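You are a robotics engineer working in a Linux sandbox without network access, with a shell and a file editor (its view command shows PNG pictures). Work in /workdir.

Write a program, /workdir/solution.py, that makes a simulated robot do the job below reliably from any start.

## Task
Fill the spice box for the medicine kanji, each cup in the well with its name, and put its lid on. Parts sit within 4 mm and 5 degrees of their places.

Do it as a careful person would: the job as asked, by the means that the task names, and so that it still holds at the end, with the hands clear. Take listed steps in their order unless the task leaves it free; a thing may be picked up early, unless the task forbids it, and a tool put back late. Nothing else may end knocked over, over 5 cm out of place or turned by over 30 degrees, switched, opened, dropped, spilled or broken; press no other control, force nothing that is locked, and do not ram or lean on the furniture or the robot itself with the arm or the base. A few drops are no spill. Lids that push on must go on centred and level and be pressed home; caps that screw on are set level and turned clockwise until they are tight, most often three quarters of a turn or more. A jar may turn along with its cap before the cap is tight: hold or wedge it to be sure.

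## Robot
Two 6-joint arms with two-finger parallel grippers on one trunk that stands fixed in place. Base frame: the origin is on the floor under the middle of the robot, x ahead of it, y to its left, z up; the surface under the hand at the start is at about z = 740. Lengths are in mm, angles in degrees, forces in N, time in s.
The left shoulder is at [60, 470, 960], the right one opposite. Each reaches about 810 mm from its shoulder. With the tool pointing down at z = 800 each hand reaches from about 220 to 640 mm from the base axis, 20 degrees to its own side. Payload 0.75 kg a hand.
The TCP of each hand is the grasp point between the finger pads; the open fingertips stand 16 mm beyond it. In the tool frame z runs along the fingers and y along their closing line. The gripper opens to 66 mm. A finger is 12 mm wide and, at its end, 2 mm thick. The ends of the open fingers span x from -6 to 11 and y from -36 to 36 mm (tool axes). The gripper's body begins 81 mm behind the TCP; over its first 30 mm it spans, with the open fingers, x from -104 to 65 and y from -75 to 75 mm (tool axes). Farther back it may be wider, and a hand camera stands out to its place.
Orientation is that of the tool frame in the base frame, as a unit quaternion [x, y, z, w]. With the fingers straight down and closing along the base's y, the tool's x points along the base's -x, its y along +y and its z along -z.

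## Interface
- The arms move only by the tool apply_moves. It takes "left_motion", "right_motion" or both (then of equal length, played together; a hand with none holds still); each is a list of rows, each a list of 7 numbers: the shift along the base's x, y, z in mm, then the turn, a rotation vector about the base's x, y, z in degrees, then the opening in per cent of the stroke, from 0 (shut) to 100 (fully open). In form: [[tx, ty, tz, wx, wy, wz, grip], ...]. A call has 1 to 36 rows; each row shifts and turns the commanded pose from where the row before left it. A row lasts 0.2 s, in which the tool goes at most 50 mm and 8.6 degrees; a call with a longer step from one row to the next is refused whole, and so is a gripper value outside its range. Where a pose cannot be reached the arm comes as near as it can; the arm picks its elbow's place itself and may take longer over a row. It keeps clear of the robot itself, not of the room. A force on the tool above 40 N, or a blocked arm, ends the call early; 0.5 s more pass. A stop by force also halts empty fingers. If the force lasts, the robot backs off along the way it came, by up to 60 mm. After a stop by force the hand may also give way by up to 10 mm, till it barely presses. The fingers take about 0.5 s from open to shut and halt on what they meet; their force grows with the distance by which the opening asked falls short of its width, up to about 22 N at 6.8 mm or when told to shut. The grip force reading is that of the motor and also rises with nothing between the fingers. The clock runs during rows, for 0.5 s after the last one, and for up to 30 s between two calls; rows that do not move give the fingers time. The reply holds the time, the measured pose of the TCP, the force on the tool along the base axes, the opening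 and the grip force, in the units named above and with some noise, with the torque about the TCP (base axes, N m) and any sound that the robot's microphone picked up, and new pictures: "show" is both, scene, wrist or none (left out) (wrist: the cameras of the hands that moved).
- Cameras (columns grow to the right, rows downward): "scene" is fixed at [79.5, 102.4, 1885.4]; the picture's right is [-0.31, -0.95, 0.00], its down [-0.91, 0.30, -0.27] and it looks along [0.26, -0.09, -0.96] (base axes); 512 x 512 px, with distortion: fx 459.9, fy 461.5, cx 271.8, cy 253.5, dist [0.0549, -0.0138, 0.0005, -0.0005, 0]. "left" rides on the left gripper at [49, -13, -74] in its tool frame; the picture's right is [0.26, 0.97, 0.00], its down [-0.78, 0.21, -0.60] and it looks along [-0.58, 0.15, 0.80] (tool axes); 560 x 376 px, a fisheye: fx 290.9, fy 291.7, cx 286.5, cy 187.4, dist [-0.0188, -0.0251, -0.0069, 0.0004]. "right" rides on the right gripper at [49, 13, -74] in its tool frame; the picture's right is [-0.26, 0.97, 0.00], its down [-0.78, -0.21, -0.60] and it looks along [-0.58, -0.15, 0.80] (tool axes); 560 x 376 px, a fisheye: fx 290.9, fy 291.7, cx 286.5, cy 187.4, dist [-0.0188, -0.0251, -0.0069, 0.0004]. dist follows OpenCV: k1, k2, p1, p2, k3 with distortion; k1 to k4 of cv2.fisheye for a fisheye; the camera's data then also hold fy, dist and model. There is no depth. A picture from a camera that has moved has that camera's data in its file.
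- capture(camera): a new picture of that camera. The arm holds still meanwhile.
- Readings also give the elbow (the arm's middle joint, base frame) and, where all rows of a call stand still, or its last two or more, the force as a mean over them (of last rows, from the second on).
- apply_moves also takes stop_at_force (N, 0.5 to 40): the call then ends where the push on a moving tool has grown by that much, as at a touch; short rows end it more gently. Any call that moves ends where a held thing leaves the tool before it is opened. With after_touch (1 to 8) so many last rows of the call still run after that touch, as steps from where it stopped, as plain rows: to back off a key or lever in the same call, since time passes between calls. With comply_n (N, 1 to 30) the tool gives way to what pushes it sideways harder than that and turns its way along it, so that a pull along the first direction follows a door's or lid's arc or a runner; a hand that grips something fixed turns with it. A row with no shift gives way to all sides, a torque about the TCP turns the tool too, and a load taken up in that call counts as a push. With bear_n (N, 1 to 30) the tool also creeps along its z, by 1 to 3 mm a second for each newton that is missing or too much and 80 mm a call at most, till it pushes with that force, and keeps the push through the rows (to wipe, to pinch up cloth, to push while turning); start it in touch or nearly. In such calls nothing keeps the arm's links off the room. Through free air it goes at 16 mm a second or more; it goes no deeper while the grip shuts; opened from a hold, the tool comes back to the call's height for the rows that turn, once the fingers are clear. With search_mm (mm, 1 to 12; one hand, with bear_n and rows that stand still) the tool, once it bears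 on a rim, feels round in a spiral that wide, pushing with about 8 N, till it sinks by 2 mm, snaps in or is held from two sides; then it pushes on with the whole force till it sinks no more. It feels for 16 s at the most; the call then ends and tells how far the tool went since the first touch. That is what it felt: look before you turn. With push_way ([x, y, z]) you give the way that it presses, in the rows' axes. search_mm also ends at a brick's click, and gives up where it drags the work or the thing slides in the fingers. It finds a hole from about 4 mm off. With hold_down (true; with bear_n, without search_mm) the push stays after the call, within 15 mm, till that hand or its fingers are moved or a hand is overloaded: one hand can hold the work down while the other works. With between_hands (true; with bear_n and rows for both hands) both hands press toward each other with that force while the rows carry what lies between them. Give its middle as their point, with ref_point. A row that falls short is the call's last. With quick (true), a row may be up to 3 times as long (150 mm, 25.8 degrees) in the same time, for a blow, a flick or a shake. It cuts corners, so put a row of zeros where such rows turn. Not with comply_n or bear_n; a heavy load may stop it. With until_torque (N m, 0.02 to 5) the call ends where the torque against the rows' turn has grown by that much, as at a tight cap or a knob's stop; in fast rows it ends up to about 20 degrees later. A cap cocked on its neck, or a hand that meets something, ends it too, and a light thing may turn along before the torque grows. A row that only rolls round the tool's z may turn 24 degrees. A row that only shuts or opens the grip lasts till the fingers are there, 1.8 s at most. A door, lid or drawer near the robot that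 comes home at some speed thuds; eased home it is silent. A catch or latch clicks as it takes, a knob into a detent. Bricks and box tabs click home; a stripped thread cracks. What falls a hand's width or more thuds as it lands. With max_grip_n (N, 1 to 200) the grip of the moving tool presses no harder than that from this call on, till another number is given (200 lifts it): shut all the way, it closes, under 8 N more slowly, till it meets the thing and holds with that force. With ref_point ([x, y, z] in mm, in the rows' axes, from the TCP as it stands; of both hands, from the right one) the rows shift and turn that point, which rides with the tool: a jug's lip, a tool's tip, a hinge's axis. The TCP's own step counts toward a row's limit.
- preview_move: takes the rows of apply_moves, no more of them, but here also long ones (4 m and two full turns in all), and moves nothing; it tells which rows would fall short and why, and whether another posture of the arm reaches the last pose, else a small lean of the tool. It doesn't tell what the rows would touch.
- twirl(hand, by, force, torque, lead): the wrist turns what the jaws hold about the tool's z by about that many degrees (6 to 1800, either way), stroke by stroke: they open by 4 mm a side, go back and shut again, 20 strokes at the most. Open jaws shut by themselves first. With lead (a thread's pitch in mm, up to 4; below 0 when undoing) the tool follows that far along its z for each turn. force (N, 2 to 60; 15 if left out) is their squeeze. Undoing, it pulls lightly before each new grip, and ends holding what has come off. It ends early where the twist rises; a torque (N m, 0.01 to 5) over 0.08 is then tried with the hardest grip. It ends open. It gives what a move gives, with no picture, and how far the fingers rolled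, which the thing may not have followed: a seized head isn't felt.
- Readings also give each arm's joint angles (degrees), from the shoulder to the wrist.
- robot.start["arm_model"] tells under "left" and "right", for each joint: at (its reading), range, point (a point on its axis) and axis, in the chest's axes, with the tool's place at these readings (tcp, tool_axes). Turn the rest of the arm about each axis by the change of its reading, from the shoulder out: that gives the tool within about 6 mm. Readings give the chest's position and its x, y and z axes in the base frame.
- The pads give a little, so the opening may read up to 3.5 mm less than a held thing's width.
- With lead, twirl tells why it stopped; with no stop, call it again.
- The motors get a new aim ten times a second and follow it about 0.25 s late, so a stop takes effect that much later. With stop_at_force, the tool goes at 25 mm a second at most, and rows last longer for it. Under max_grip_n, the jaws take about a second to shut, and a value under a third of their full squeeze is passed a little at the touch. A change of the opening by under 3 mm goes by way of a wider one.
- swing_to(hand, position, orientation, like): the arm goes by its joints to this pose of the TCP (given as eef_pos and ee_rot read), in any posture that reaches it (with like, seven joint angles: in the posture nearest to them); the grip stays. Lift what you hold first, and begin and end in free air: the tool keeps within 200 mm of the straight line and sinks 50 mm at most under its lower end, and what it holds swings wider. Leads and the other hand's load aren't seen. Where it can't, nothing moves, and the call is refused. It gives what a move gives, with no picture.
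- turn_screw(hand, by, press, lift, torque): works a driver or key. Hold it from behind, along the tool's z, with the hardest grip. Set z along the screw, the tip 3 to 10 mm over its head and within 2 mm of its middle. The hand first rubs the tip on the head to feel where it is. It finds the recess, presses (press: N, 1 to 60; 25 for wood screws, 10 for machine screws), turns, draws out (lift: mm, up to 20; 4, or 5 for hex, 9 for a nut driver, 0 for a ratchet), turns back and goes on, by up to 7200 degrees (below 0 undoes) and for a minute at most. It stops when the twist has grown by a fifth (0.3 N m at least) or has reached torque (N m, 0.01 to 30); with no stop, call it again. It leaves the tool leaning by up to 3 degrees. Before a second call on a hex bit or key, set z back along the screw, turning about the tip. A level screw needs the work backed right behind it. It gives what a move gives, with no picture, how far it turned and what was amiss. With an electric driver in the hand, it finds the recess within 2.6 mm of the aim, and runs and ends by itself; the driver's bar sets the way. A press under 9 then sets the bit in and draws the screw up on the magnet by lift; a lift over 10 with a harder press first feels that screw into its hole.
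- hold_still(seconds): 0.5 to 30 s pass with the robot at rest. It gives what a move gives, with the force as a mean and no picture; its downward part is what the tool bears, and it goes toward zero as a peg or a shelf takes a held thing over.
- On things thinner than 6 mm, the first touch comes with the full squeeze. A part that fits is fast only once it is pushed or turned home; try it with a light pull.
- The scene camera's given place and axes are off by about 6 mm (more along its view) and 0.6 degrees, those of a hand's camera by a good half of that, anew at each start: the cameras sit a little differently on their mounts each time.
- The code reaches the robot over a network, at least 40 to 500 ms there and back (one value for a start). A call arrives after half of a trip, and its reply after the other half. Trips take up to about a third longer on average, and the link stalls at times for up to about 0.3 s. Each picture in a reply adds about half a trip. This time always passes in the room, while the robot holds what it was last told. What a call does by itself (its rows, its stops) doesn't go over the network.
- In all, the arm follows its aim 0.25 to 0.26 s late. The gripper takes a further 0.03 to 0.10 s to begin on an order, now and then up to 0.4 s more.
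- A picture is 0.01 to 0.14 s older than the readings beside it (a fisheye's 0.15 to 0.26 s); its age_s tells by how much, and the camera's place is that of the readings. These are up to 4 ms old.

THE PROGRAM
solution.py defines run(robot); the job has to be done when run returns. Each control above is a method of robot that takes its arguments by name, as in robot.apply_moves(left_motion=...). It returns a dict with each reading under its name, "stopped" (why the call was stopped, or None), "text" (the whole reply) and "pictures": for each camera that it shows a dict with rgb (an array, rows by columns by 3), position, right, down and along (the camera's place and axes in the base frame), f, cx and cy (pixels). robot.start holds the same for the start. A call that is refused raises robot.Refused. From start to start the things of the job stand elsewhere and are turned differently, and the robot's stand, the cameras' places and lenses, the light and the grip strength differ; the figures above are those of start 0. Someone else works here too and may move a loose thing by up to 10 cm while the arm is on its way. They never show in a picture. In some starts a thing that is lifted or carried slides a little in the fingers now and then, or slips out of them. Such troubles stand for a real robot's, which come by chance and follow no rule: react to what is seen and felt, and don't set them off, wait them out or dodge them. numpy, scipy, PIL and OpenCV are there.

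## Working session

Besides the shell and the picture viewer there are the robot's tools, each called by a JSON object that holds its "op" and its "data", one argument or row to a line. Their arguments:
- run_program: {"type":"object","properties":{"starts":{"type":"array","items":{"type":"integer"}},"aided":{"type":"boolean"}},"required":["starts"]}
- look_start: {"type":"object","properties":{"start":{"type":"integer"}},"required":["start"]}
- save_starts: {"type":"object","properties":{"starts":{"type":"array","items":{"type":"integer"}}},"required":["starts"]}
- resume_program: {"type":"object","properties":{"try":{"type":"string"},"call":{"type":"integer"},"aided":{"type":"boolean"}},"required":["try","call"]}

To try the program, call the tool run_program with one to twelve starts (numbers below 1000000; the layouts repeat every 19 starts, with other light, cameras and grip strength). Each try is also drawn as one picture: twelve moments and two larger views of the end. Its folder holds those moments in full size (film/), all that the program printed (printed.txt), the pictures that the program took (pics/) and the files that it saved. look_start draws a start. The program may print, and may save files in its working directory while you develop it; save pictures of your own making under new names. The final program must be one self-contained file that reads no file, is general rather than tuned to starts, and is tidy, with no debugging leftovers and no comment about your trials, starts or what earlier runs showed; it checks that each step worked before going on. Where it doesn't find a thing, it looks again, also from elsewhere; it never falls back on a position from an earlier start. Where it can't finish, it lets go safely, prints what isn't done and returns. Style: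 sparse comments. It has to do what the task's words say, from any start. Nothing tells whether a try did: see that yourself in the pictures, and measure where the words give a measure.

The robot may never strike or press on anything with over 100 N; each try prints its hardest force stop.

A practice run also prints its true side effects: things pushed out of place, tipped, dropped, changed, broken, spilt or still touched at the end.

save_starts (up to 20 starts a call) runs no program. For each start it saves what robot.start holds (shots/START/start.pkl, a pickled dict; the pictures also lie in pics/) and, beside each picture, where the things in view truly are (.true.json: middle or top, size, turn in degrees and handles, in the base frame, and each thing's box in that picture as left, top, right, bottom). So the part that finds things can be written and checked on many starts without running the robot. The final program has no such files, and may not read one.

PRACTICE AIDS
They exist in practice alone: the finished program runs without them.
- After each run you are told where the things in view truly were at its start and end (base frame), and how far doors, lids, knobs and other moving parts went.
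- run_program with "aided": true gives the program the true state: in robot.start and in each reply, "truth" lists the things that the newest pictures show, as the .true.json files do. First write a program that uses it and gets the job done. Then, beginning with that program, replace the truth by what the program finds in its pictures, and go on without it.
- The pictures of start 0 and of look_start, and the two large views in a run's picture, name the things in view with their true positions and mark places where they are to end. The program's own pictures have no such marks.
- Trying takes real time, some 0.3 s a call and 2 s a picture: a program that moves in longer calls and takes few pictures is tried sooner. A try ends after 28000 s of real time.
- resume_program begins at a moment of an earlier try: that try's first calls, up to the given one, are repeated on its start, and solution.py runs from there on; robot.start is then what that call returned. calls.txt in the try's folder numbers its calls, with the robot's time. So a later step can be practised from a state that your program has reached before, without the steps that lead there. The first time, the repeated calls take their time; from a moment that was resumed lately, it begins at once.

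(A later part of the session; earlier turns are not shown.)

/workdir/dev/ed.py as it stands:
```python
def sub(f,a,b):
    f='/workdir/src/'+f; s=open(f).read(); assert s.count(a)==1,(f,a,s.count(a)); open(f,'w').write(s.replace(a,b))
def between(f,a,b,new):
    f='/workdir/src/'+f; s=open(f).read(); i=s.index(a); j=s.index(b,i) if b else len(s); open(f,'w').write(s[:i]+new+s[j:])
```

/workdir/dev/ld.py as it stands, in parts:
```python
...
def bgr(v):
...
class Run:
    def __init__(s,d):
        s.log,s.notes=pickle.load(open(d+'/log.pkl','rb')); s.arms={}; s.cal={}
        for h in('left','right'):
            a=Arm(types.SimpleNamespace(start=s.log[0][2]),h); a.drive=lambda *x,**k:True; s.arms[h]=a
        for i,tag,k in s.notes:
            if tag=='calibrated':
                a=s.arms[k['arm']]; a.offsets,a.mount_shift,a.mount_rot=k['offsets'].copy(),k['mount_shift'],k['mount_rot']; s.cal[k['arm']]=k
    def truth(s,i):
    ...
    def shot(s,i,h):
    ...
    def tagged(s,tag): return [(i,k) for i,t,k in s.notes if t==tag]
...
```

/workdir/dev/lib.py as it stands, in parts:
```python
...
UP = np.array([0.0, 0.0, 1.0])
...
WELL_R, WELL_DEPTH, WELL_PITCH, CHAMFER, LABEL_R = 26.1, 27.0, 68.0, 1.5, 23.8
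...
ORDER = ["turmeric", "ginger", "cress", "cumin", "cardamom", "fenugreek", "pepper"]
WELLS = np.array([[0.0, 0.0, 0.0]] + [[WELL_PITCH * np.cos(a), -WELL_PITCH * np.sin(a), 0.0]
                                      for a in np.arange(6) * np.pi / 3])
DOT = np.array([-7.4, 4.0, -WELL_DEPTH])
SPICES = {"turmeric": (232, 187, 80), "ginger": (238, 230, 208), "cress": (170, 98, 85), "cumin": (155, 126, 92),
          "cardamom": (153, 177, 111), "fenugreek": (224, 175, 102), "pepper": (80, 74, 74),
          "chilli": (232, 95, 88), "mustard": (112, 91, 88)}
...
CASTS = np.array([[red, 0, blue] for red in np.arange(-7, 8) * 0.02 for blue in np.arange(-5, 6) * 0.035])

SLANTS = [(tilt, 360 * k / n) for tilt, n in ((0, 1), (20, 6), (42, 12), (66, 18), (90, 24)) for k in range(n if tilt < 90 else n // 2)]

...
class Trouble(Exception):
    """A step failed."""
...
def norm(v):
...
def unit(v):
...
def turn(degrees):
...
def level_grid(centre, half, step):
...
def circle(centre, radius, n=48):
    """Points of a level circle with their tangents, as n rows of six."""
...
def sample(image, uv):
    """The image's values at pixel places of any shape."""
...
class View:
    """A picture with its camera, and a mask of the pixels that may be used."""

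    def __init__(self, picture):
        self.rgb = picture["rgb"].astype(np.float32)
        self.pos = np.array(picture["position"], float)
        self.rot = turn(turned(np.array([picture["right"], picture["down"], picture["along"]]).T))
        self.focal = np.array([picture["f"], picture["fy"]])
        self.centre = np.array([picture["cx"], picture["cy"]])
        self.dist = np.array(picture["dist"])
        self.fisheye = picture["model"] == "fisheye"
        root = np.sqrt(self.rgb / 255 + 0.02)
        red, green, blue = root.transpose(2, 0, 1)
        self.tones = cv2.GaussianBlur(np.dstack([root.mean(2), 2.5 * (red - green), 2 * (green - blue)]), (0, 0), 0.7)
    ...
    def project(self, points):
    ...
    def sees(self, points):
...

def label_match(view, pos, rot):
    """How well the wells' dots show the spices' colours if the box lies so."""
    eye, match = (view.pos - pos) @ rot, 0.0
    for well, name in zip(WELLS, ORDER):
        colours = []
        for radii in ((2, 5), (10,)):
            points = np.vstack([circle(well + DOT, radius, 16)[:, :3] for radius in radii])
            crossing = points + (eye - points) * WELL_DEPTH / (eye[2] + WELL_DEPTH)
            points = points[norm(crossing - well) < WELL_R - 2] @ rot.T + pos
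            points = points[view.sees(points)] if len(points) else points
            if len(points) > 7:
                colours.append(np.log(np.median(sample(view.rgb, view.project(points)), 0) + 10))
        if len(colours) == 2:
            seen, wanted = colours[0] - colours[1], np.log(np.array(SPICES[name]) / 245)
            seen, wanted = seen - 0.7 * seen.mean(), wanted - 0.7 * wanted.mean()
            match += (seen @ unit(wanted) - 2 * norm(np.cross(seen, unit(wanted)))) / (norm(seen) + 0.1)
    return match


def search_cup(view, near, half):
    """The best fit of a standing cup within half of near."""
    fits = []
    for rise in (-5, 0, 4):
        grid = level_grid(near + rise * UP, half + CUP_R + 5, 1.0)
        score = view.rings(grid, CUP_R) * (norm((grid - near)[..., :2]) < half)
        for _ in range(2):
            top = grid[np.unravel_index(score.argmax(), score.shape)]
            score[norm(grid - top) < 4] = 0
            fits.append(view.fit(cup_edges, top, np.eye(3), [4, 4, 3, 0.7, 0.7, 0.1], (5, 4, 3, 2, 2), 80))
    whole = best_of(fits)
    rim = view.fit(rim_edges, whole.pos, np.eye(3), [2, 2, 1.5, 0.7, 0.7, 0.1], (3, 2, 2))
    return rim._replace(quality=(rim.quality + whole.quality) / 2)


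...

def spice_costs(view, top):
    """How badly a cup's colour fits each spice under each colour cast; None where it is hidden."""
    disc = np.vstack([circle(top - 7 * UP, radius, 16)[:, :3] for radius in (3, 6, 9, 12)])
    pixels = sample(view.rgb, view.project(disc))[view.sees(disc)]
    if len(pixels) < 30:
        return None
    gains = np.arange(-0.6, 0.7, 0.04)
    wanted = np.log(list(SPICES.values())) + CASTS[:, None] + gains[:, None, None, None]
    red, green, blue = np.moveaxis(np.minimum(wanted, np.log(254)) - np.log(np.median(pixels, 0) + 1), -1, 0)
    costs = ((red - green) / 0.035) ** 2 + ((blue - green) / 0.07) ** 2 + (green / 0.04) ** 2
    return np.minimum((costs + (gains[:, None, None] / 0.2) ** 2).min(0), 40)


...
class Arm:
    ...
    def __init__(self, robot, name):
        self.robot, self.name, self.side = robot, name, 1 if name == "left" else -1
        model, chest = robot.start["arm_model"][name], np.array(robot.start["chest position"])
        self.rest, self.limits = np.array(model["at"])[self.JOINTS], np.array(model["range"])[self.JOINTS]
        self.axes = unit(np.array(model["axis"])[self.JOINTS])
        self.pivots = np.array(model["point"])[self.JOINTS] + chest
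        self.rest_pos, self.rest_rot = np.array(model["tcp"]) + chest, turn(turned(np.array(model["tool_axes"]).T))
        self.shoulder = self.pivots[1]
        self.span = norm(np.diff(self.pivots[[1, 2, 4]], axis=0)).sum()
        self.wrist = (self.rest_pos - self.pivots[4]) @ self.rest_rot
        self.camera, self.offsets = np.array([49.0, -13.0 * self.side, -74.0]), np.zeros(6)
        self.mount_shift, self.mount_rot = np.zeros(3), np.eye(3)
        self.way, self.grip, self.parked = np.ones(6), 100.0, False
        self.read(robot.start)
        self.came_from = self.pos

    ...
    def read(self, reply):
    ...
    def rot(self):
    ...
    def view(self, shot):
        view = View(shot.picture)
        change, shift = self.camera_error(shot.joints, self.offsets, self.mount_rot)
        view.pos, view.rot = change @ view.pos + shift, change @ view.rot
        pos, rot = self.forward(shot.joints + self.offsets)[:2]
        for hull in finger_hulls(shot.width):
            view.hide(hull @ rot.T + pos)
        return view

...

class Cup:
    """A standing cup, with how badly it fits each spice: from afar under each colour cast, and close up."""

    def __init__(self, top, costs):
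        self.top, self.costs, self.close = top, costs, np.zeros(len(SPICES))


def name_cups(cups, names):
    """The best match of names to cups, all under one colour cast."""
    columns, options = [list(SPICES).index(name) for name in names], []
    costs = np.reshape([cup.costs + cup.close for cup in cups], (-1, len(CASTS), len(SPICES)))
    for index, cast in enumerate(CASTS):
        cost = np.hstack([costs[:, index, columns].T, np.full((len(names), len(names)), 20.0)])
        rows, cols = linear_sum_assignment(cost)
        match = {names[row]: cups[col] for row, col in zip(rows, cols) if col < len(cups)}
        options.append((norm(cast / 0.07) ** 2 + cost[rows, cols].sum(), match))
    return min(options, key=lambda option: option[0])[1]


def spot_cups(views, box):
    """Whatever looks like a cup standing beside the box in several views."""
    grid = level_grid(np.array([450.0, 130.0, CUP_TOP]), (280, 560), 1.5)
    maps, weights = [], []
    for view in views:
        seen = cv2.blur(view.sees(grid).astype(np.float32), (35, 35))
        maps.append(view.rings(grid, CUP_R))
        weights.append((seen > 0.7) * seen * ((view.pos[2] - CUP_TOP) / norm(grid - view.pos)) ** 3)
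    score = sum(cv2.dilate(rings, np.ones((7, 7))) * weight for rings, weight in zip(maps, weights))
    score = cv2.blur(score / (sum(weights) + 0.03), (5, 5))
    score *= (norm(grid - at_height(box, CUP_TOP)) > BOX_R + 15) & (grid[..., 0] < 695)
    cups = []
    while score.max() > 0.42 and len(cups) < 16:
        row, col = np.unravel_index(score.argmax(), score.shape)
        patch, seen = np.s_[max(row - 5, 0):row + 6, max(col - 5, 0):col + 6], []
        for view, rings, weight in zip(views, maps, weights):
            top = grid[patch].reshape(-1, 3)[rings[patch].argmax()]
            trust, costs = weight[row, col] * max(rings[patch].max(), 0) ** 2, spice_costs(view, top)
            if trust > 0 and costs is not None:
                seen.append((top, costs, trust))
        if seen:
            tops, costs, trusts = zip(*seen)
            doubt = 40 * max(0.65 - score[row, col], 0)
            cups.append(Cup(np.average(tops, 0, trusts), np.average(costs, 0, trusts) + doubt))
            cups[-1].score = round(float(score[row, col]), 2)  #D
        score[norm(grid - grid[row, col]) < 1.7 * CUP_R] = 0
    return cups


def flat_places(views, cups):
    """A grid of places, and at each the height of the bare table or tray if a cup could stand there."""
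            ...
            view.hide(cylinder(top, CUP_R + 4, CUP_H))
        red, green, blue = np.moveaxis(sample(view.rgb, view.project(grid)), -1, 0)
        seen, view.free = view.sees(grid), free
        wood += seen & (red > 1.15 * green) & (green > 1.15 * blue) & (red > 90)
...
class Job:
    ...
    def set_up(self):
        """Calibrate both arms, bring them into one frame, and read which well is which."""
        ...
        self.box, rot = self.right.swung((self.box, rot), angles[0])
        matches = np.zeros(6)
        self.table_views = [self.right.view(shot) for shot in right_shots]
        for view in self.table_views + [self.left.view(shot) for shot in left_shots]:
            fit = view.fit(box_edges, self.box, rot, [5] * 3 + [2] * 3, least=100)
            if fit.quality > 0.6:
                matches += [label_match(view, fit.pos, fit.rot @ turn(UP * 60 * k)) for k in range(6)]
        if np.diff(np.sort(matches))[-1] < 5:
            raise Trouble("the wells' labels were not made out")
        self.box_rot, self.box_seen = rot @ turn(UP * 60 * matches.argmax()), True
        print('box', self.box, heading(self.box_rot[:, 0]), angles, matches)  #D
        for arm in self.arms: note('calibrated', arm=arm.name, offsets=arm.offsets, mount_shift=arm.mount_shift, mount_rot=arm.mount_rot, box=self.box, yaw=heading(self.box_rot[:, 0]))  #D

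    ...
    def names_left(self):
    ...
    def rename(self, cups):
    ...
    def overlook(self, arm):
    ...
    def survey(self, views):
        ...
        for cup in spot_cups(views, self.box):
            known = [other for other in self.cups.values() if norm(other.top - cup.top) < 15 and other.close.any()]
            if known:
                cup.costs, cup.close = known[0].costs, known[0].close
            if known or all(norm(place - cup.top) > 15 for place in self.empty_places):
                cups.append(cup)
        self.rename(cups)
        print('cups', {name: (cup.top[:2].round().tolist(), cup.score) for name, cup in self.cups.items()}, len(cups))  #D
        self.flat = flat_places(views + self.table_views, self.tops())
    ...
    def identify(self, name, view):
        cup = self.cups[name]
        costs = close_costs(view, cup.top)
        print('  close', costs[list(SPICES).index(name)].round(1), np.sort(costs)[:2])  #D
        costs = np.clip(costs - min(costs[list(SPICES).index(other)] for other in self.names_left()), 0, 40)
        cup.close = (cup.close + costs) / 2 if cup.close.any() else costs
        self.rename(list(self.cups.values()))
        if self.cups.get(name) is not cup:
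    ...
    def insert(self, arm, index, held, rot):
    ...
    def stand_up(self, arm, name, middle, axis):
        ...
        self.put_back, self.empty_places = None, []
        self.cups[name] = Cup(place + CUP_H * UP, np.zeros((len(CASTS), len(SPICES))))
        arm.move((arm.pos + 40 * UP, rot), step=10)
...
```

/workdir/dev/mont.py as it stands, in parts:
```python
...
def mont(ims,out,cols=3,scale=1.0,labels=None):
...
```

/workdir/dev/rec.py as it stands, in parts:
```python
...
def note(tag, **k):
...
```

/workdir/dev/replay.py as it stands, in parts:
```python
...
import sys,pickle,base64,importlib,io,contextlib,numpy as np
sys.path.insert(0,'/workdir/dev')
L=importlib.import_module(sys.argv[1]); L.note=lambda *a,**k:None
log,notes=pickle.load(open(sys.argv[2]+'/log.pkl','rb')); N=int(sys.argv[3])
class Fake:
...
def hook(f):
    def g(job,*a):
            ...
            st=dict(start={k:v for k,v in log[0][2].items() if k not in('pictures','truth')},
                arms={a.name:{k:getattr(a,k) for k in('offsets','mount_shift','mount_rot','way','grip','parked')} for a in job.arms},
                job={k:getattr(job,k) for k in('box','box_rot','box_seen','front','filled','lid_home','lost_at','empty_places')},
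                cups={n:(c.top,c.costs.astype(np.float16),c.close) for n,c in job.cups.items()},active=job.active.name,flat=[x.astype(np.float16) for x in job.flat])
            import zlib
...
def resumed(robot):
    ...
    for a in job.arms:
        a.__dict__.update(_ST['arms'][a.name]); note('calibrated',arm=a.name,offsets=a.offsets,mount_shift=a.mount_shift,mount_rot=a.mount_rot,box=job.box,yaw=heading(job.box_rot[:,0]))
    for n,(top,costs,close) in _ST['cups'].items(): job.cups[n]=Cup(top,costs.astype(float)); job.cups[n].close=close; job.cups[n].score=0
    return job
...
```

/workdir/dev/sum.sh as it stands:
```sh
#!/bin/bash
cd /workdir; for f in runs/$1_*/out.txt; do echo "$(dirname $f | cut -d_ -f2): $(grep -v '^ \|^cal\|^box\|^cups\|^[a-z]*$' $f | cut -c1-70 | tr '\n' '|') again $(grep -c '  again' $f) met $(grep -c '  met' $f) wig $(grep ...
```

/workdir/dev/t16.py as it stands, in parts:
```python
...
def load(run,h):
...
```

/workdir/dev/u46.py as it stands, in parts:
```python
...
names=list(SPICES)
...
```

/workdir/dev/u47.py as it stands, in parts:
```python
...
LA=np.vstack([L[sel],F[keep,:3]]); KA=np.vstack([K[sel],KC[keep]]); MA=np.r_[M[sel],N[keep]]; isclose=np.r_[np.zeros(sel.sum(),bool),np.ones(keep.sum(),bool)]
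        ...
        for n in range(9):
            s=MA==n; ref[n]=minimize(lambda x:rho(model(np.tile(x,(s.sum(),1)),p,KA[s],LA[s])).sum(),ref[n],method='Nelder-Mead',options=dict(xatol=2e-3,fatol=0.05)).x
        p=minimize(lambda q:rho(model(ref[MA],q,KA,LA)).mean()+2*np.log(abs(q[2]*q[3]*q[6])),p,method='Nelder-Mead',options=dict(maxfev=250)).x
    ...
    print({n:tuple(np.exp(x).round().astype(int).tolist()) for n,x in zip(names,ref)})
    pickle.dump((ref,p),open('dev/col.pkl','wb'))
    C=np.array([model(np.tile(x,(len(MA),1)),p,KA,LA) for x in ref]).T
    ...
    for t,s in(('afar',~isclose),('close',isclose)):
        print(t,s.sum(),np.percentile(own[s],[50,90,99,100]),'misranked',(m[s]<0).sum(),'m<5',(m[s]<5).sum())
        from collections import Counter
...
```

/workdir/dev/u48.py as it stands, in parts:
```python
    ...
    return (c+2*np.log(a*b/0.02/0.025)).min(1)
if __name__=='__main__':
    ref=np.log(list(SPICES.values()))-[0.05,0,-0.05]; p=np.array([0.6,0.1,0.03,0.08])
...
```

```bash
cd /workdir; python3 - <<'E'
import sys; sys.path.insert(0,'dev')
from ed import *
between('a_head.py','SPICES = {','SLANTS =','''SPICES = {"turmeric": (240, 191, 76), "ginger": (247, 239, 218), "cress": (160, 95, 87), "cumin": (157, 133, 102),
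          "cardamom": (150, 180, 118), "fenugreek": (220, 171, 98), "pepper": (76, 73, 77),
          "chilli": (229, 87, 83), "mustard": (111, 94, 96)}
GRAINS = np.array([0.7, 0.33, 1.09, 1.39, 2.44, 1.55, 2.32, 0.4, 1.56])

''')
sub('b_view.py','''    """A picture with its camera, and a mask of the pixels that may be used."""

    def __init__(self, picture):
        self.rgb = picture["rgb"].astype(np.float32)
''','''    """A picture with its camera, the camera's colour cast, and a mask of the pixels that may be used."""

    def __init__(self, picture, cast=np.ones(3)):
        self.rgb, self.cast = picture["rgb"].astype(np.float32), cast
''')
between('b_view.py','def label_match','def search_cup','''def label_pixels(view, pos, rot, centre, radii):
    """What shows of some circles on a well's label."""
    eye, well = (view.pos - pos) @ rot, WELLS[norm(WELLS - centre).argmin()]
    points = np.vstack([circle(centre, radius, 16)[:, :3] for radius in radii])
    crossing = points + (eye - points) * WELL_DEPTH / (eye[2] + WELL_DEPTH)
    points = points @ rot.T + pos
    return sample(view.rgb, view.project(points))[view.sees(points) & (norm(crossing - well) < WELL_R - 2)]


def label_match(view, pos, rot):
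    """How well the wells' dots show the spices' colours if the box lies so."""
    match = 0.0
    for well, name in zip(WELLS, ORDER):
        dot, paper = (label_pixels(view, pos, rot, well + DOT, radii) for radii in ((2, 5), (10,)))
        if min(len(dot), len(paper)) > 7:
            seen = np.log((np.median(dot, 0) + 10) / (np.median(paper, 0) + 10))
            wanted = np.log(np.array(SPICES[name]) / 250)
            seen, wanted = seen - 0.7 * seen.mean(), unit(wanted - 0.7 * wanted.mean())
            match += (seen @ wanted - 2 * norm(np.cross(seen, wanted))) / (norm(seen) + 0.1)
    return match


def colour_cast(views):
    """A camera's gains of red, green and blue, from the white labels in its (view, box fit) pairs."""
    pixels = np.vstack([label_pixels(view, fit.pos, fit.rot, well - WELL_DEPTH * UP, (6, 10, 14, 18))
                        for view, fit in views for well in WELLS])
    pixels = pixels[(pixels.max(1) < 245) & (pixels.min(1) > 60)]
    if len(pixels) < 30:
        raise Trouble("the wells' labels were not made out")
    return np.median(pixels / pixels[:, 1:2], 0)


''')
between('b_view.py','def spice_costs',None,'''def colour_costs(view, pixels):
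    """How badly a colour fits each spice. Where one channel is overexposed, light spills into the others."""
    gains = np.arange(-0.9, 0.7, 0.03)[:, None]
    light = (np.array(list(SPICES.values())) / 255 * view.cast * np.exp(gains)[..., None]) ** 2.2
    spill = np.clip(light.max(2) - 0.73, 0, 1.5)
    wanted = 255 * np.minimum(light + 0.18 * spill[..., None], 1) ** (1 / 2.2)
    red, green, blue = np.moveaxis(np.log(wanted / (np.median(pixels, 0) + 1)), -1, 0)
    hue = ((red - green) / 0.025) ** 2 + ((blue - green) / (0.028 + 0.03 * spill)) ** 2
    return np.minimum((hue + (green / 0.04) ** 2 + (gains / 0.2) ** 2).min(0), 40)


def spice_costs(view, top):
    """How badly a cup's colour fits each spice; None where it is hidden."""
    disc = np.vstack([circle(top - 7 * UP, radius, 16)[:, :3] for radius in (3, 6, 9, 12)])
    pixels = sample(view.rgb, view.project(disc))[view.sees(disc)]
    return colour_costs(view, pixels) if len(pixels) >= 30 else None


def close_costs(view, top):
    """How badly the colour and the grain of a cup's filling, seen from near by, fit each spice."""
    patch = level_grid(-8 * UP, 16, 0.5)
    pixels, inside = sample(view.rgb, view.project(patch + top)), norm(patch[..., :2]) < 12
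    light = np.log(pixels[..., 2] + 10)
    grain = np.median(abs(cv2.GaussianBlur(light, (0, 0), 1) - cv2.GaussianBlur(light, (0, 0), 4))[inside])
    grain = max(np.log(100 * grain + 0.4), 0.3)
    note('close', seen=np.r_[np.median(pixels[inside], 0), grain])  #D
    return colour_costs(view, pixels[inside]) + np.minimum(((grain - GRAINS) / 0.2) ** 2, 30)
''')
sub('c_arm.py','        self.mount_shift, self.mount_rot = np.zeros(3), np.eye(3)\n','        self.mount_shift, self.mount_rot, self.cast = np.zeros(3), np.eye(3), np.ones(3)\n')
sub('c_arm.py','        view = View(shot.picture)\n','        view = View(shot.picture, self.cast)\n')
between('d_world.py','class Cup:','def spot_cups','''class Cup:
    """A standing cup, with how badly it fits each spice, and whether it has been seen from near by."""

    def __init__(self, top, costs):
        self.top, self.costs, self.studied = top, costs, False

    def cost(self, name):
        return self.costs[list(SPICES).index(name)]


def name_cups(cups, names):
    """The best match of names to cups. A name that fits none of them is left out."""
    rows, cols = linear_sum_assignment([[cup.cost(name) for cup in cups] + [20.0] * len(names) for name in names])
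    return {names[row]: cups[col] for row, col in zip(rows, cols) if col < len(cups)}


''')
sub('d_world.py','''        red, green, blue = np.moveaxis(sample(view.rgb, view.project(grid)), -1, 0)
''','''        colours = np.minimum(sample(view.rgb, view.project(grid)) / view.cast, 255 / view.cast.max())
        red, green, blue = np.moveaxis(colours, -1, 0)
''')
between('e_job.py','        matches = np.zeros(6)','        if np.diff(np.sort(matches))','''        matches = np.zeros(6)
        for arm, shots in ((self.right, right_shots), (self.left, left_shots)):
            fits = [(view, view.fit(box_edges, self.box, rot, [5] * 3 + [2] * 3, least=100)) for view in map(arm.view, shots)]
            fits = [(view, fit) for view, fit in fits if fit.quality > 0.6]
            if not fits:
                raise Trouble("the box was moved meanwhile")
            arm.cast = colour_cast(fits)
            matches += [sum(label_match(view, fit.pos, fit.rot @ turn(UP * 60 * k)) for view, fit in fits) for k in range(6)]
        self.table_views = [self.right.view(shot) for shot in right_shots]
''')
sub('e_job.py',"angles, matches)  #D","angles, matches, 100 * self.left.cast, 100 * self.right.cast)  #D")
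sub('e_job.py',"mount_rot=arm.mount_rot, box=self.box,","mount_rot=arm.mount_rot, cast=arm.cast, box=self.box,")
sub('e_job.py','''and other.close.any()]
            if known:
                cup.costs, cup.close = known[0].costs, known[0].close
''','''and other.studied]
            if known:
                cup.costs, cup.studied = known[0].costs, True
''')
sub('e_job.py',"cup.score) for name","cup.score, round(float(cup.cost(name)))) for name")
between('e_job.py',"        costs = close_costs(view, cup.top)","        self.rename(list(self.cups.values()))",'''        costs = close_costs(view, cup.top)
        print('  close', costs[list(SPICES).index(name)].round(1), np.sort(costs)[:2], np.sort(cup.costs)[:2])  #D
        cup.costs, cup.studied = cup.costs / 2 + costs, True
        cup.costs -= min(map(cup.cost, self.names_left()))
''')
sub('f_rescue.py','np.zeros((len(CASTS), len(SPICES)))','np.zeros(len(SPICES))')
E
sed -i "s/a.offsets,a.mount_shift,a.mount_rot=k\['offsets'\].copy(),k\['mount_shift'\],k\['mount_rot'\];/&a.cast=k.get('cast',np.ones(3));/" dev/ld.py
sed -i "s/'mount_rot','way'/'mount_rot','cast','way'/; s/c.close) for/c.studied) for/; s/job.cups\[n\].close=close/job.cups[n].studied=close/; s/mount_rot=a.mount_rot,box/mount_rot=a.mount_rot,cast=a.cast,box/" dev/replay.py
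bash dev/mk.sh; cp dev/lib.py dev/lib027.py; grep -n 'CASTS\|\.close\b\|CLOSE_UP' src/*.py
cat > dev/u49.py <<'E'
# replay set_up and the first survey of logged runs with the current code
import sys,glob,os,io,contextlib; sys.path.insert(0,'/workdir/dev')
from ld import *
from multiprocessing import Pool
def one(d):
    log,notes=pickle.load(open(d+'/log.pkl','rb'))
    class Fake:
        Refused=KeyError; start=log[0][2]; n=0
        def __getattr__(s,name):
            def g(**k):
                s.n+=1; assert log[s.n][1].get('show')==k.get('show'); return log[s.n][2]
            return g
    robot=Fake(); job=Job(robot); o=io.StringIO()
    try:
        with contextlib.redirect_stdout(o): job.set_up(); job.survey(job.overlook(job.left))
    except Exception as e: return d[5:]+' '+repr(e)
    T={}
    for n,k,r in log[:robot.n+1]: T.update({t['name']:t for t in r.get('truth',[])})
    bad=[n for n in SPICES if n not in job.cups or norm(job.cups[n].top[:2]-T[n+' cup']['centre'][:2])>22]
    m=min(((a.cost(nb)+b.cost(na)-a.cost(na)-b.cost(nb),na,nb) for na,a in job.cups.items() for nb,b in job.cups.items() if na<nb))
    l=[x for x in o.getvalue().split('\n') if x.startswith('box')][0]; mt=np.sort([float(x) for x in l.split('[')[3].split(']')[0].split()])
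    return f"{d[5:]} bad {bad} worst own {max(c.cost(n) for n,c in job.cups.items()):.0f} swap {m[0]:.0f} {m[1]} {m[2]} label margin {mt[-1]-mt[-2]:.0f} cast {job.left.cast} {job.right.cast}"
if __name__=='__main__':
    ds={d.split('_')[1]:d for p in sys.argv[1:] for d in sorted(glob.glob(f'runs/{p}*_*')) if os.path.exists(d+'/log.pkl') and 'cal right' in open(d+'/out.txt').read()}
    with Pool(3) as P:
        for s in P.imap(one,ds.values()): print(s,flush=True)
E
nproc; time python3 dev/u49.py 021 022 023 024 026 2>&1 | cut -c1-170
```

```text
2
021_start55 bad [] worst own 5 swap 56 cumin ginger label margin 34 cast [1.07 1.   0.95] [0.99 1.   0.99]
022_start23 bad [] worst own 7 swap 41 chilli cress label margin 34 cast [1.05 1.   0.95] [1.01 1.   0.98]
023_start27 bad [] worst own 7 swap 38 fenugreek turmeric label margin 15 cast [1.1  1.   0.92] [1.03 1.   0.98]
022_start32 bad [] worst own 2 swap 58 cumin ginger label margin 33 cast [1.05 1.   0.95] [1.03 1.   0.96]
022_start33 bad [] worst own 3 swap 48 cardamom ginger label margin 23 cast [0.97 1.   0.99] [1.04 1.   0.97]
022_start34 bad [] worst own 5 swap 46 fenugreek turmeric label margin 30 cast [1.02 1.   1.02] [1.02 1.   0.98]
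022_start47 bad [] worst own 6 swap 34 fenugreek turmeric label margin 26 cast [1.13 1.   0.83] [1.   1.   0.97]
023_start39 bad [] worst own 8 swap 34 fenugreek turmeric label margin 27 cast [1.09 1.   0.91] [1.07 1.   0.93]
024_start42 bad [] worst own 3 swap 51 cardamom ginger label margin 36 cast [1.05 1.   0.96] [1.04 1.   0.97]
023_start43 bad [] worst own 5 swap 35 fenugreek turmeric label margin 35 cast [1.08 1.   0.93] [1.01 1.   0.99]
023_start44 bad [] worst own 4 swap 49 fenugreek ginger label margin 44 cast [1.07 1.   0.94] [1.08 1.   0.94]
023_start45 bad ['turmeric', 'fenugreek'] worst own 6 swap 47 cardamom ginger label margin 20 cast [1.08 1.   0.89] [1.03 1.   0.94]
024_start46 bad [] worst own 4 swap 58 mustard pepper label margin 22 cast [1.08 1.   0.87] [1.07 1.   0.87]
024_start48 bad [] worst own 8 swap 46 fenugreek ginger label margin 27 cast [1.   1.   0.96] [1.04 1.   0.95]
024_start49 bad [] worst own 4 swap 59 mustard pepper label margin 29 cast [1.02 1.   0.98] [1.01 1.   1.01]
024_start51 bad [] worst own 3 swap 44 fenugreek turmeric label margin 31 cast [1.08 1.   0.9 ] [1.09 1.   0.9 ]
026_start50 bad [] worst own 5 swap 45 fenugreek turmeric label margin 31 cast [1.06 1.   0.9 ] [1.05 1.   0.91]
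026_start52 bad [] worst own 3 swap 57 cumin ginger label margin 31 cast [1.07 1.   0.92] [1.01 1.   0.96]
026_start53 bad [] worst own 4 swap 51 cardamom ginger label margin 33 cast [1.02 1.   1.01] [1.   1.   1.01]
026_start54 bad [] worst own 2 swap 53 fenugreek ginger label margin 33 cast [1.04 1.   0.92] [0.98 1.   0.99]
026_start56 bad [] worst own 9 swap 47 cardamom ginger label margin 34 cast [0.75 1.   1.16] [1.03 1.   0.98]
026_start57 bad [] worst own 2 swap 57 cumin ginger label margin 24 cast [1.07 1.   0.94] [1.02 1.   1.  ]
real	1m34.558s
user	2m58.749s
sys	0m5.314s
```

```bash
cd /workdir; sed -n '15,32p' runs/023_start45/out.txt | cut -c1-360; python3 - <<'E'
import sys; sys.path.insert(0,'dev')
from ld import *
r=Run('runs/023_start45'); S=r.tagged('survey')
for i in (0,S[0][0],S[3][0],S[6][0],S[6][0]+3):
    T=r.truth(i); print(i,{n[:4]:T[n+' cup']['centre'][:2] for n in('turmeric','fenugreek')})
mont([bgr(r.view(i)) for i,k in S[:6]],'v/a.png',3)
E
```

```text
box [ 475.9 -154.2  780. ] 27.728406335551746 [0.5 1.8] [  8.5 -13.5 -20.8 -22.7 -23.2 -13. ]
turmeric
cups {'turmeric': ([520.0, 364.0], 0.88), 'ginger': ([341.0, 46.0], 0.66), 'cress': ([329.0, 355.0], 0.82), 'cumin': ([360.0, 212.0], 0.72), 'cardamom': ([435.0, 207.0], 0.83), 'fenugreek': ([489.0, 34.0], 0.82), 'pepper': ([509.0, 181.0], 0.88), 'chilli': ([441.0, 123.0], 0.89), 'mustard': ([356.0, 116.0], 0.82)} 9
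turmeric
  relay [307. -63. 740.]
  plan left 12
  cup q 0.93 [ 2.   0.5 -0.4] 787.6 [-0.2 -0.3 -0. ]
  close 30.8 [ 30.8 111.8]
  cup q 0.87 [-0.6  0.2  0.4] 788.0 [-0.2 -0.4  0. ]
  grasp [-0.3 -0.8 -1.1]
  width 47.5
  held searched
  held q 0.78 [-3.9  0.5 -6.6] [-2.6  0.5  1.1] [-0.1  4.7  0. ] 47.5
  set down [ 0.8 -0.9 -0.9]
turmeric
  plan right 12
  cup q 0.25 [ 26.9 -14.    3.1] 789.1 [ 0.1 -0.1  0. ]
the turmeric cup is not where it was
0 {'turm': [518.0, 366.0], 'fenu': [485.0, 38.0]}
15 {'turm': [518.0, 366.0], 'fenu': [485.0, 38.0]}
18 {'turm': [518.0, 366.0], 'fenu': [485.0, 38.0]}
21 {'turm': [518.0, 366.0], 'fenu': [485.0, 38.0]}
24 {'turm': [518.0, 366.0], 'fenu': [485.0, 38.0]}
```

View /workdir/v/a.png

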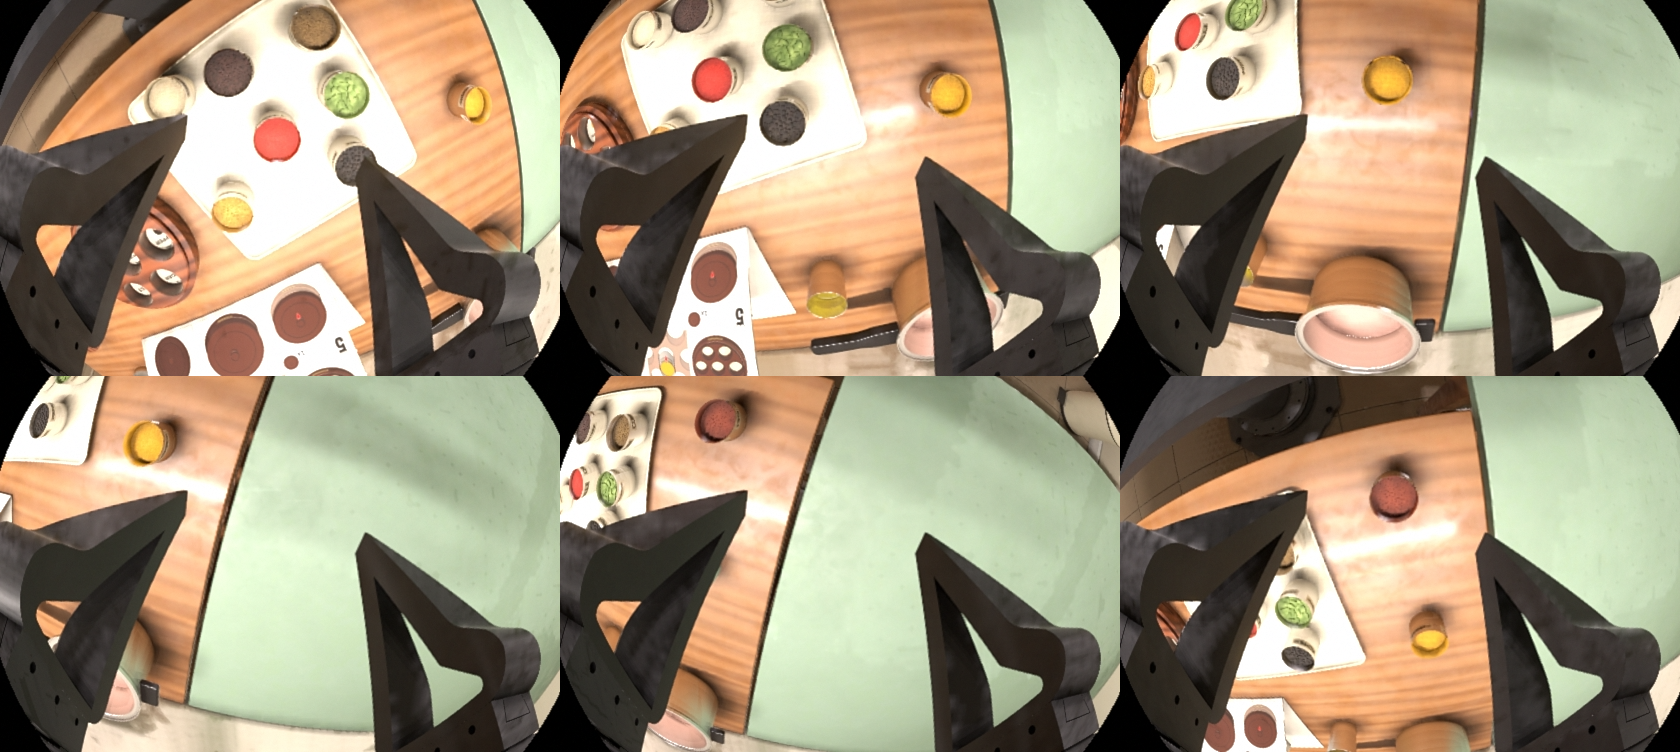

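```bash
cd /workdir; cat > dev/u50.py <<'E'
from u48 import *
import lib
class V: pass
def costs(Lx,Kx):
    v=V(); v.cast=np.exp(Kx); return lib.colour_costs(v,np.exp(Lx)[None]-1)
if __name__=='__main__':
    for i,e in enumerate(A):
        if e['d'].endswith('023_start45') and e['name'] in('turmeric','fenugreek') and e['i']<25: print(e['name'],e['i'],e['rgb'],round(e['w'],2),costs(L[i],K[i])[[0,5,3,1]].round())
    im=np.zeros((700,1300,3),np.uint8)
    for x,k,n,c in zip(LA,KA,MA,isclose):
        if n in(0,5):
            b=x-k; col={0:(0,255,255),5:(0,90,255)}[n]
            cv2.circle(im,(int((b[1]-4.6)*640)+650*c,int(690-(b[2]-3.8)*400)),2,col,-1)
    for g in np.arange(-0.6,0.7,0.01):
        for n in(0,5):
            l=(np.array(list(SPICES.values()))[n]/255*np.exp(g))**2.2; s=np.clip(l.max()-0.73,0,1.5); b=np.log(255*np.minimum(l+0.18*s,1)**(1/2.2))
            for c in(0,1): cv2.circle(im,(int((b[1]-4.6)*640)+650*c,int(690-(b[2]-3.8)*400)),1,(255,255,255),-1)
    cv2.imwrite('v/a.png',im)
E
python3 dev/u50.py
```

```text
Traceback (most recent call last):
  File "/workdir/dev/u50.py", line 1, in <module>
    from u48 import *
  File "/workdir/dev/u48.py", line 1, in <module>
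    from u47 import *
  File "/workdir/dev/u47.py", line 1, in <module>
    from u46 import *
  File "/workdir/dev/u46.py", line 1, in <module>
    from u43 import *
  File "/workdir/dev/u43.py", line 10, in <module>
    res=np.median([X[i]-CLOSE_UP[N[i],:2] for i in I],0) if I else np.array([np.nan]*2)
                        ^^^^^^^^
NameError: name 'CLOSE_UP' is not defined
```

View /workdir/v/a.png

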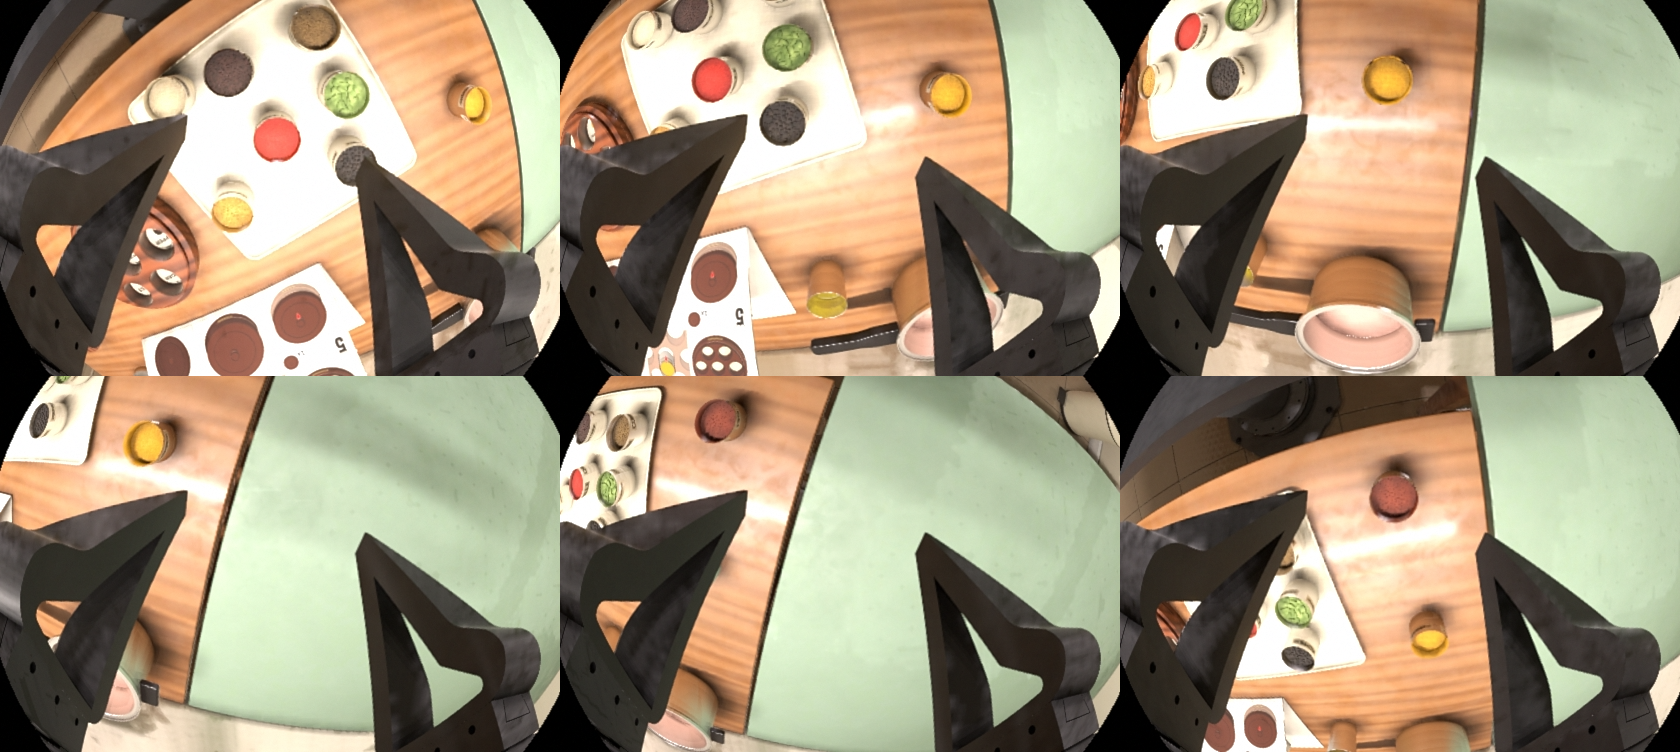

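```bash
cd /workdir; sed -i 's/X\[i\]-CLOSE_UP\[N\[i\],:2\]/X[i]/' dev/u43.py; python3 dev/u50.py && python3 -c "
import cv2; im=cv2.imread('v/a.png'); cv2.imwrite('v/b.png',cv2.resize(im,None,fx=0.75,fy=0.75,interpolation=cv2.INTER_AREA))"
```

```text
turmeric 15 [254.8  229.63  83.05] 0.31 [40. 40. 40. 40.]
fenugreek 15 [253.74 234.36 124.13] 0.49 [ 1. 11. 40. 40.]
turmeric 16 [254.62 202.56  70.29] 0.63 [39. 40. 40. 40.]
turmeric 17 [254.16 195.84  67.46] 0.77 [25. 40. 40. 40.]
turmeric 18 [254.52 211.92  79.13] 0.6 [39. 40. 40. 40.]
turmeric 20 [254.95 215.39  78.06] 0.36 [40. 40. 40. 40.]
turmeric 21 [254.51 198.11  73.2 ] 0.12 [20. 40. 40. 40.]
fenugreek 21 [243.33 176.26  90.6 ] 0.14 [22.  3. 40. 40.]
```

View /workdir/v/b.png

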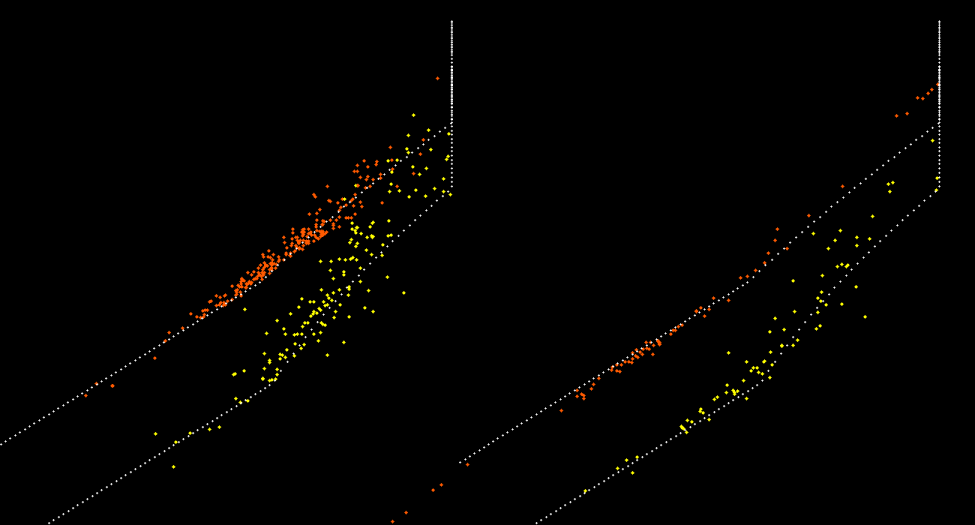

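```bash
cd /workdir; cat > dev/u51.py <<'E'
from u47 import *
from collections import Counter
gains=np.arange(-0.9,0.7,0.04); blooms=np.array([0,0.05,0.1,0.17,0.25,0.35])
def model(ref,p,Kx,Lx):
    knee,b0,bs=p
    light=np.exp(2.2*(ref[:,None,None,:]+Kx[:,None,None,:]+gains[None,:,None,None]-np.log(255))).astype(np.float32)
    spill=np.clip(light.max(3,keepdims=True)-knee,0,1.5)
    w=np.log(np.minimum(light+blooms[:,None].astype(np.float32)*spill,1))/2.2+np.log(255)-Lx[:,None,None,:]
    c=((w[...,0]-w[...,1])/0.025)**2+((w[...,2]-w[...,1])/0.03)**2+(w[...,1]/0.04)**2+(gains[:,None]/0.2)**2+((blooms-b0)/bs)**2
    return c.min((1,2))
def report(ref,p):
    C=np.array([model(np.tile(x,(len(MA),1)),p,KA,LA) for x in ref]).T; C=np.minimum(C,40)
    G=np.array([0.7,0.33,1.09,1.39,2.44,1.55,2.32,0.4,1.56]); gr=np.maximum(F[keep,5],0.3)
    C[isclose]+=np.minimum(((gr[:,None]-G)/0.2)**2,30)
    own=C[np.arange(len(MA)),MA]; C2=C.copy(); C2[np.arange(len(MA)),MA]=1e9; m=C2.min(1)-own
    for t,s in(('afar',~isclose),('close',isclose)):
        print(t,s.sum(),np.percentile(own[s],[50,90,99,100]),'misranked',(m[s]<0).sum(),'m<-4',(m[s]<-4).sum(),'m<5',(m[s]<5).sum(),dict(Counter((names[a][:4],names[b][:4]) for a,b in zip(MA[s&(m<2)],C2.argmin(1)[s&(m<2)]))))
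    DD=[e for e,k in zip(D,keep) if k]; o=np.where(isclose)[0]
    for j in m[o].argsort()[:6]: i=o[j]; print(' ',DD[j]['d'][5:],names[MA[i]],names[C2[i].argmin()],own[i].round(1),m[i].round(1),np.exp(LA[i]).round(),gr[j].round(2))
    for j in (-own).argsort()[:5]: print('  own',names[MA[j]],isclose[j],own[j].round(),np.exp(LA[j]).round(),KA[j])
if __name__=='__main__':
    ref=pickle.load(open('dev/col.pkl','rb'))[0]; rho=lambda c:20*np.log1p(c/20)
    for p in([0.7,0.15,0.1],[0.55,0.12,0.08]):
        for n in (0,1,5,7):
            s=MA==n; ref[n]=minimize(lambda x:rho(model(np.tile(x,(s.sum(),1)),p,KA[s],LA[s])).sum(),ref[n],method='Nelder-Mead',options=dict(xatol=3e-3,fatol=0.1)).x
        print(p,rho(model(ref[MA],p,KA,LA)).mean(),{n:tuple(np.exp(x).round().astype(int).tolist()) for n,x in zip(names,ref)}); report(ref,p)
E
time python3 dev/u51.py
```

```text
[0.7, 0.15, 0.1] 1.6087341936272457 {'turmeric': (242, 191, 76), 'ginger': (251, 243, 222), 'cress': (160, 95, 87), 'cumin': (157, 133, 102), 'cardamom': (150, 180, 118), 'fenugreek': (220, 172, 98), 'pepper': (76, 73, 77), 'chilli': (234, 89, 85), 'mustard': (111, 94, 96)}
afar 2104 [ 1.06  3.48  8.82 37.19] misranked 17 m<-4 4 m<5 58 {('turm', 'fenu'): 13, ('fenu', 'turm'): 9, ('ging', 'chil'): 1}
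close 666 [ 1.87  5.61 16.97 26.47] misranked 0 m<-4 0 m<5 4 {}
  023_start27 fenugreek cumin 9.4 2.9 [255. 244. 176.] 1.32
  022_start47 ginger chilli 9.5 3.7 [252. 238. 213.] 0.3
  022_start27 fenugreek cumin 9.1 3.8 [255. 233. 166.] 1.38
  022_start27 fenugreek turmeric 6.5 4.9 [256. 254. 184.] 1.24
  022_start27 fenugreek turmeric 7.3 6.0 [256. 249. 179.] 1.26
  022_start27 fenugreek cumin 8.5 6.2 [255. 247. 176.] 1.28
  own turmeric False 37.0 [193. 166.  83.] [ 0.06  0.   -0.07]
  own fenugreek True 26.0 [124.  82.  41.] [ 0.1   0.   -0.08]
  own fenugreek True 26.0 [114.  77.  39.] [ 0.07  0.   -0.08]
  own fenugreek True 25.0 [128.  84.  42.] [ 0.1   0.   -0.08]
  own chilli False 24.0 [190.  83.  75.] [ 0.06  0.   -0.07]
[0.55, 0.12, 0.08] 1.6230944728810055 {'turmeric': (235, 186, 73), 'ginger': (252, 245, 224), 'cress': (160, 95, 87), 'cumin': (157, 133, 102), 'cardamom': (150, 180, 118), 'fenugreek': (219, 170, 95), 'pepper': (76, 73, 77), 'chilli': (235, 87, 83), 'mustard': (111, 94, 96)}
afar 2104 [ 1.07  3.4   8.77 28.82] misranked 20 m<-4 6 m<5 74 {('turm', 'fenu'): 19, ('fenu', 'turm'): 11, ('chil', 'cres'): 2, ('fenu', 'card'): 1}
close 666 [ 2.05  5.62 16.35 23.87] misranked 0 m<-4 0 m<5 2 {('fenu', 'cumi'): 1}
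  023_start27 fenugreek cumin 10.9 1.3 [255. 244. 176.] 1.32
  022_start27 fenugreek cumin 8.5 4.5 [255. 233. 166.] 1.38
  022_start27 fenugreek turmeric 7.6 5.7 [256. 254. 184.] 1.24
  022_start27 fenugreek cumin 8.8 6.0 [255. 247. 176.] 1.28
  022_start27 fenugreek cumin 8.0 6.3 [256. 249. 179.] 1.26
  022_start27 fenugreek cumin 7.2 6.6 [256. 251. 181.] 1.3
  own turmeric False 29.0 [193. 166.  83.] [ 0.06  0.   -0.07]
  own fenugreek True 24.0 [124.  82.  41.] [ 0.1   0.   -0.08]
  own fenugreek True 24.0 [114.  77.  39.] [ 0.07  0.   -0.08]
  own fenugreek True 23.0 [128.  84.  42.] [ 0.1   0.   -0.08]
  own ginger False 21.0 [189. 187. 174.] [ 0.06  0.   -0.07]
real	0m5.600s
user	0m5.105s
sys	0m0.632s
```

```bash
cd /workdir; python3 - <<'E'
import sys; sys.path.insert(0,'dev')
from ed import *
between('a_head.py','SPICES = {','SLANTS =','''SPICES = {"turmeric": (242, 191, 76), "ginger": (250, 242, 221), "cress": (160, 95, 87), "cumin": (157, 133, 102),
          "cardamom": (150, 180, 118), "fenugreek": (220, 172, 98), "pepper": (76, 73, 77),
          "chilli": (232, 88, 84), "mustard": (111, 94, 96)}
GRAINS = np.array([0.7, 0.33, 1.09, 1.39, 2.44, 1.52, 2.32, 0.4, 1.56])

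''')
between('b_view.py','def colour_costs','def spice_costs','''def colour_costs(view, pixels):
    """How badly a colour fits each spice, at any exposure and with any share of overexposed light as a white veil."""
    gains, veils = (grid.reshape(-1, 1) for grid in np.meshgrid(np.arange(-0.9, 0.7, 0.04), np.arange(0, 0.36, 0.05)))
    light = (np.array(list(SPICES.values())) / 255 * view.cast * np.exp(gains)[..., None]) ** 2.2
    light += (veils * np.clip(light.max(2) - 0.7, 0, 1.5))[..., None]
    wanted = 255 * np.minimum(light, 1) ** (1 / 2.2)
    red, green, blue = np.moveaxis(np.log(wanted / (np.median(pixels, 0) + 1)), -1, 0)
    misses = ((red - green) / 0.025) ** 2 + ((blue - green) / 0.03) ** 2 + (green / 0.04) ** 2
    return np.minimum((misses + (gains / 0.2) ** 2 + ((veils - 0.15) / 0.1) ** 2).min(0), 40)


''')
sub('d_world.py','[20.0] * len(names)','[24.0] * len(names)')
sub('d_world.py','doubt = 40 *','doubt = 50 *')
E
bash dev/mk.sh; cp dev/lib.py dev/lib027.py; python3 dev/u49.py 021 022 023 024 026 2>&1 | cut -c1-90
```

```text
021_start55 bad [] worst own 3 swap 56 fenugreek turmeric label margin 34 cast [1.07 1.   
022_start23 bad [] worst own 6 swap 33 fenugreek turmeric label margin 34 cast [1.05 1.   
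023_start27 bad [] worst own 8 swap 16 fenugreek turmeric label margin 15 cast [1.1  1.   
022_start32 bad [] worst own 1 swap 60 cumin ginger label margin 33 cast [1.05 1.   0.95] 
022_start33 bad [] worst own 2 swap 48 cardamom ginger label margin 23 cast [0.97 1.   0.9
022_start34 bad [] worst own 4 swap 35 fenugreek turmeric label margin 30 cast [1.02 1.   
022_start47 bad [] worst own 4 swap 20 fenugreek turmeric label margin 26 cast [1.13 1.   
023_start39 bad [] worst own 5 swap 14 fenugreek turmeric label margin 27 cast [1.09 1.   
024_start42 bad [] worst own 3 swap 51 fenugreek ginger label margin 36 cast [1.05 1.   0.
023_start43 bad [] worst own 2 swap 23 fenugreek turmeric label margin 35 cast [1.08 1.   
023_start44 bad [] worst own 4 swap 48 fenugreek ginger label margin 44 cast [1.07 1.   0.
023_start45 bad [] worst own 4 swap 35 fenugreek turmeric label margin 20 cast [1.08 1.   
024_start46 bad [] worst own 4 swap 57 mustard pepper label margin 22 cast [1.08 1.   0.87
024_start48 bad [] worst own 7 swap 46 fenugreek ginger label margin 27 cast [1.   1.   0.
024_start49 bad [] worst own 3 swap 59 mustard pepper label margin 29 cast [1.02 1.   0.98
024_start51 bad [] worst own 3 swap 14 fenugreek turmeric label margin 31 cast [1.08 1.   
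026_start50 bad [] worst own 3 swap 34 fenugreek turmeric label margin 31 cast [1.06 1.   
026_start52 bad [] worst own 2 swap 45 fenugreek turmeric label margin 31 cast [1.07 1.   
026_start53 bad [] worst own 4 swap 50 fenugreek ginger label margin 33 cast [1.02 1.   1.
026_start54 bad [] worst own 1 swap 34 fenugreek turmeric label margin 33 cast [1.04 1.   
026_start56 bad [] worst own 8 swap 49 cardamom ginger label margin 34 cast [0.75 1.   1.1
026_start57 bad [] worst own 2 swap 60 cress ginger label margin 24 cast [1.07 1.   0.94] 
```

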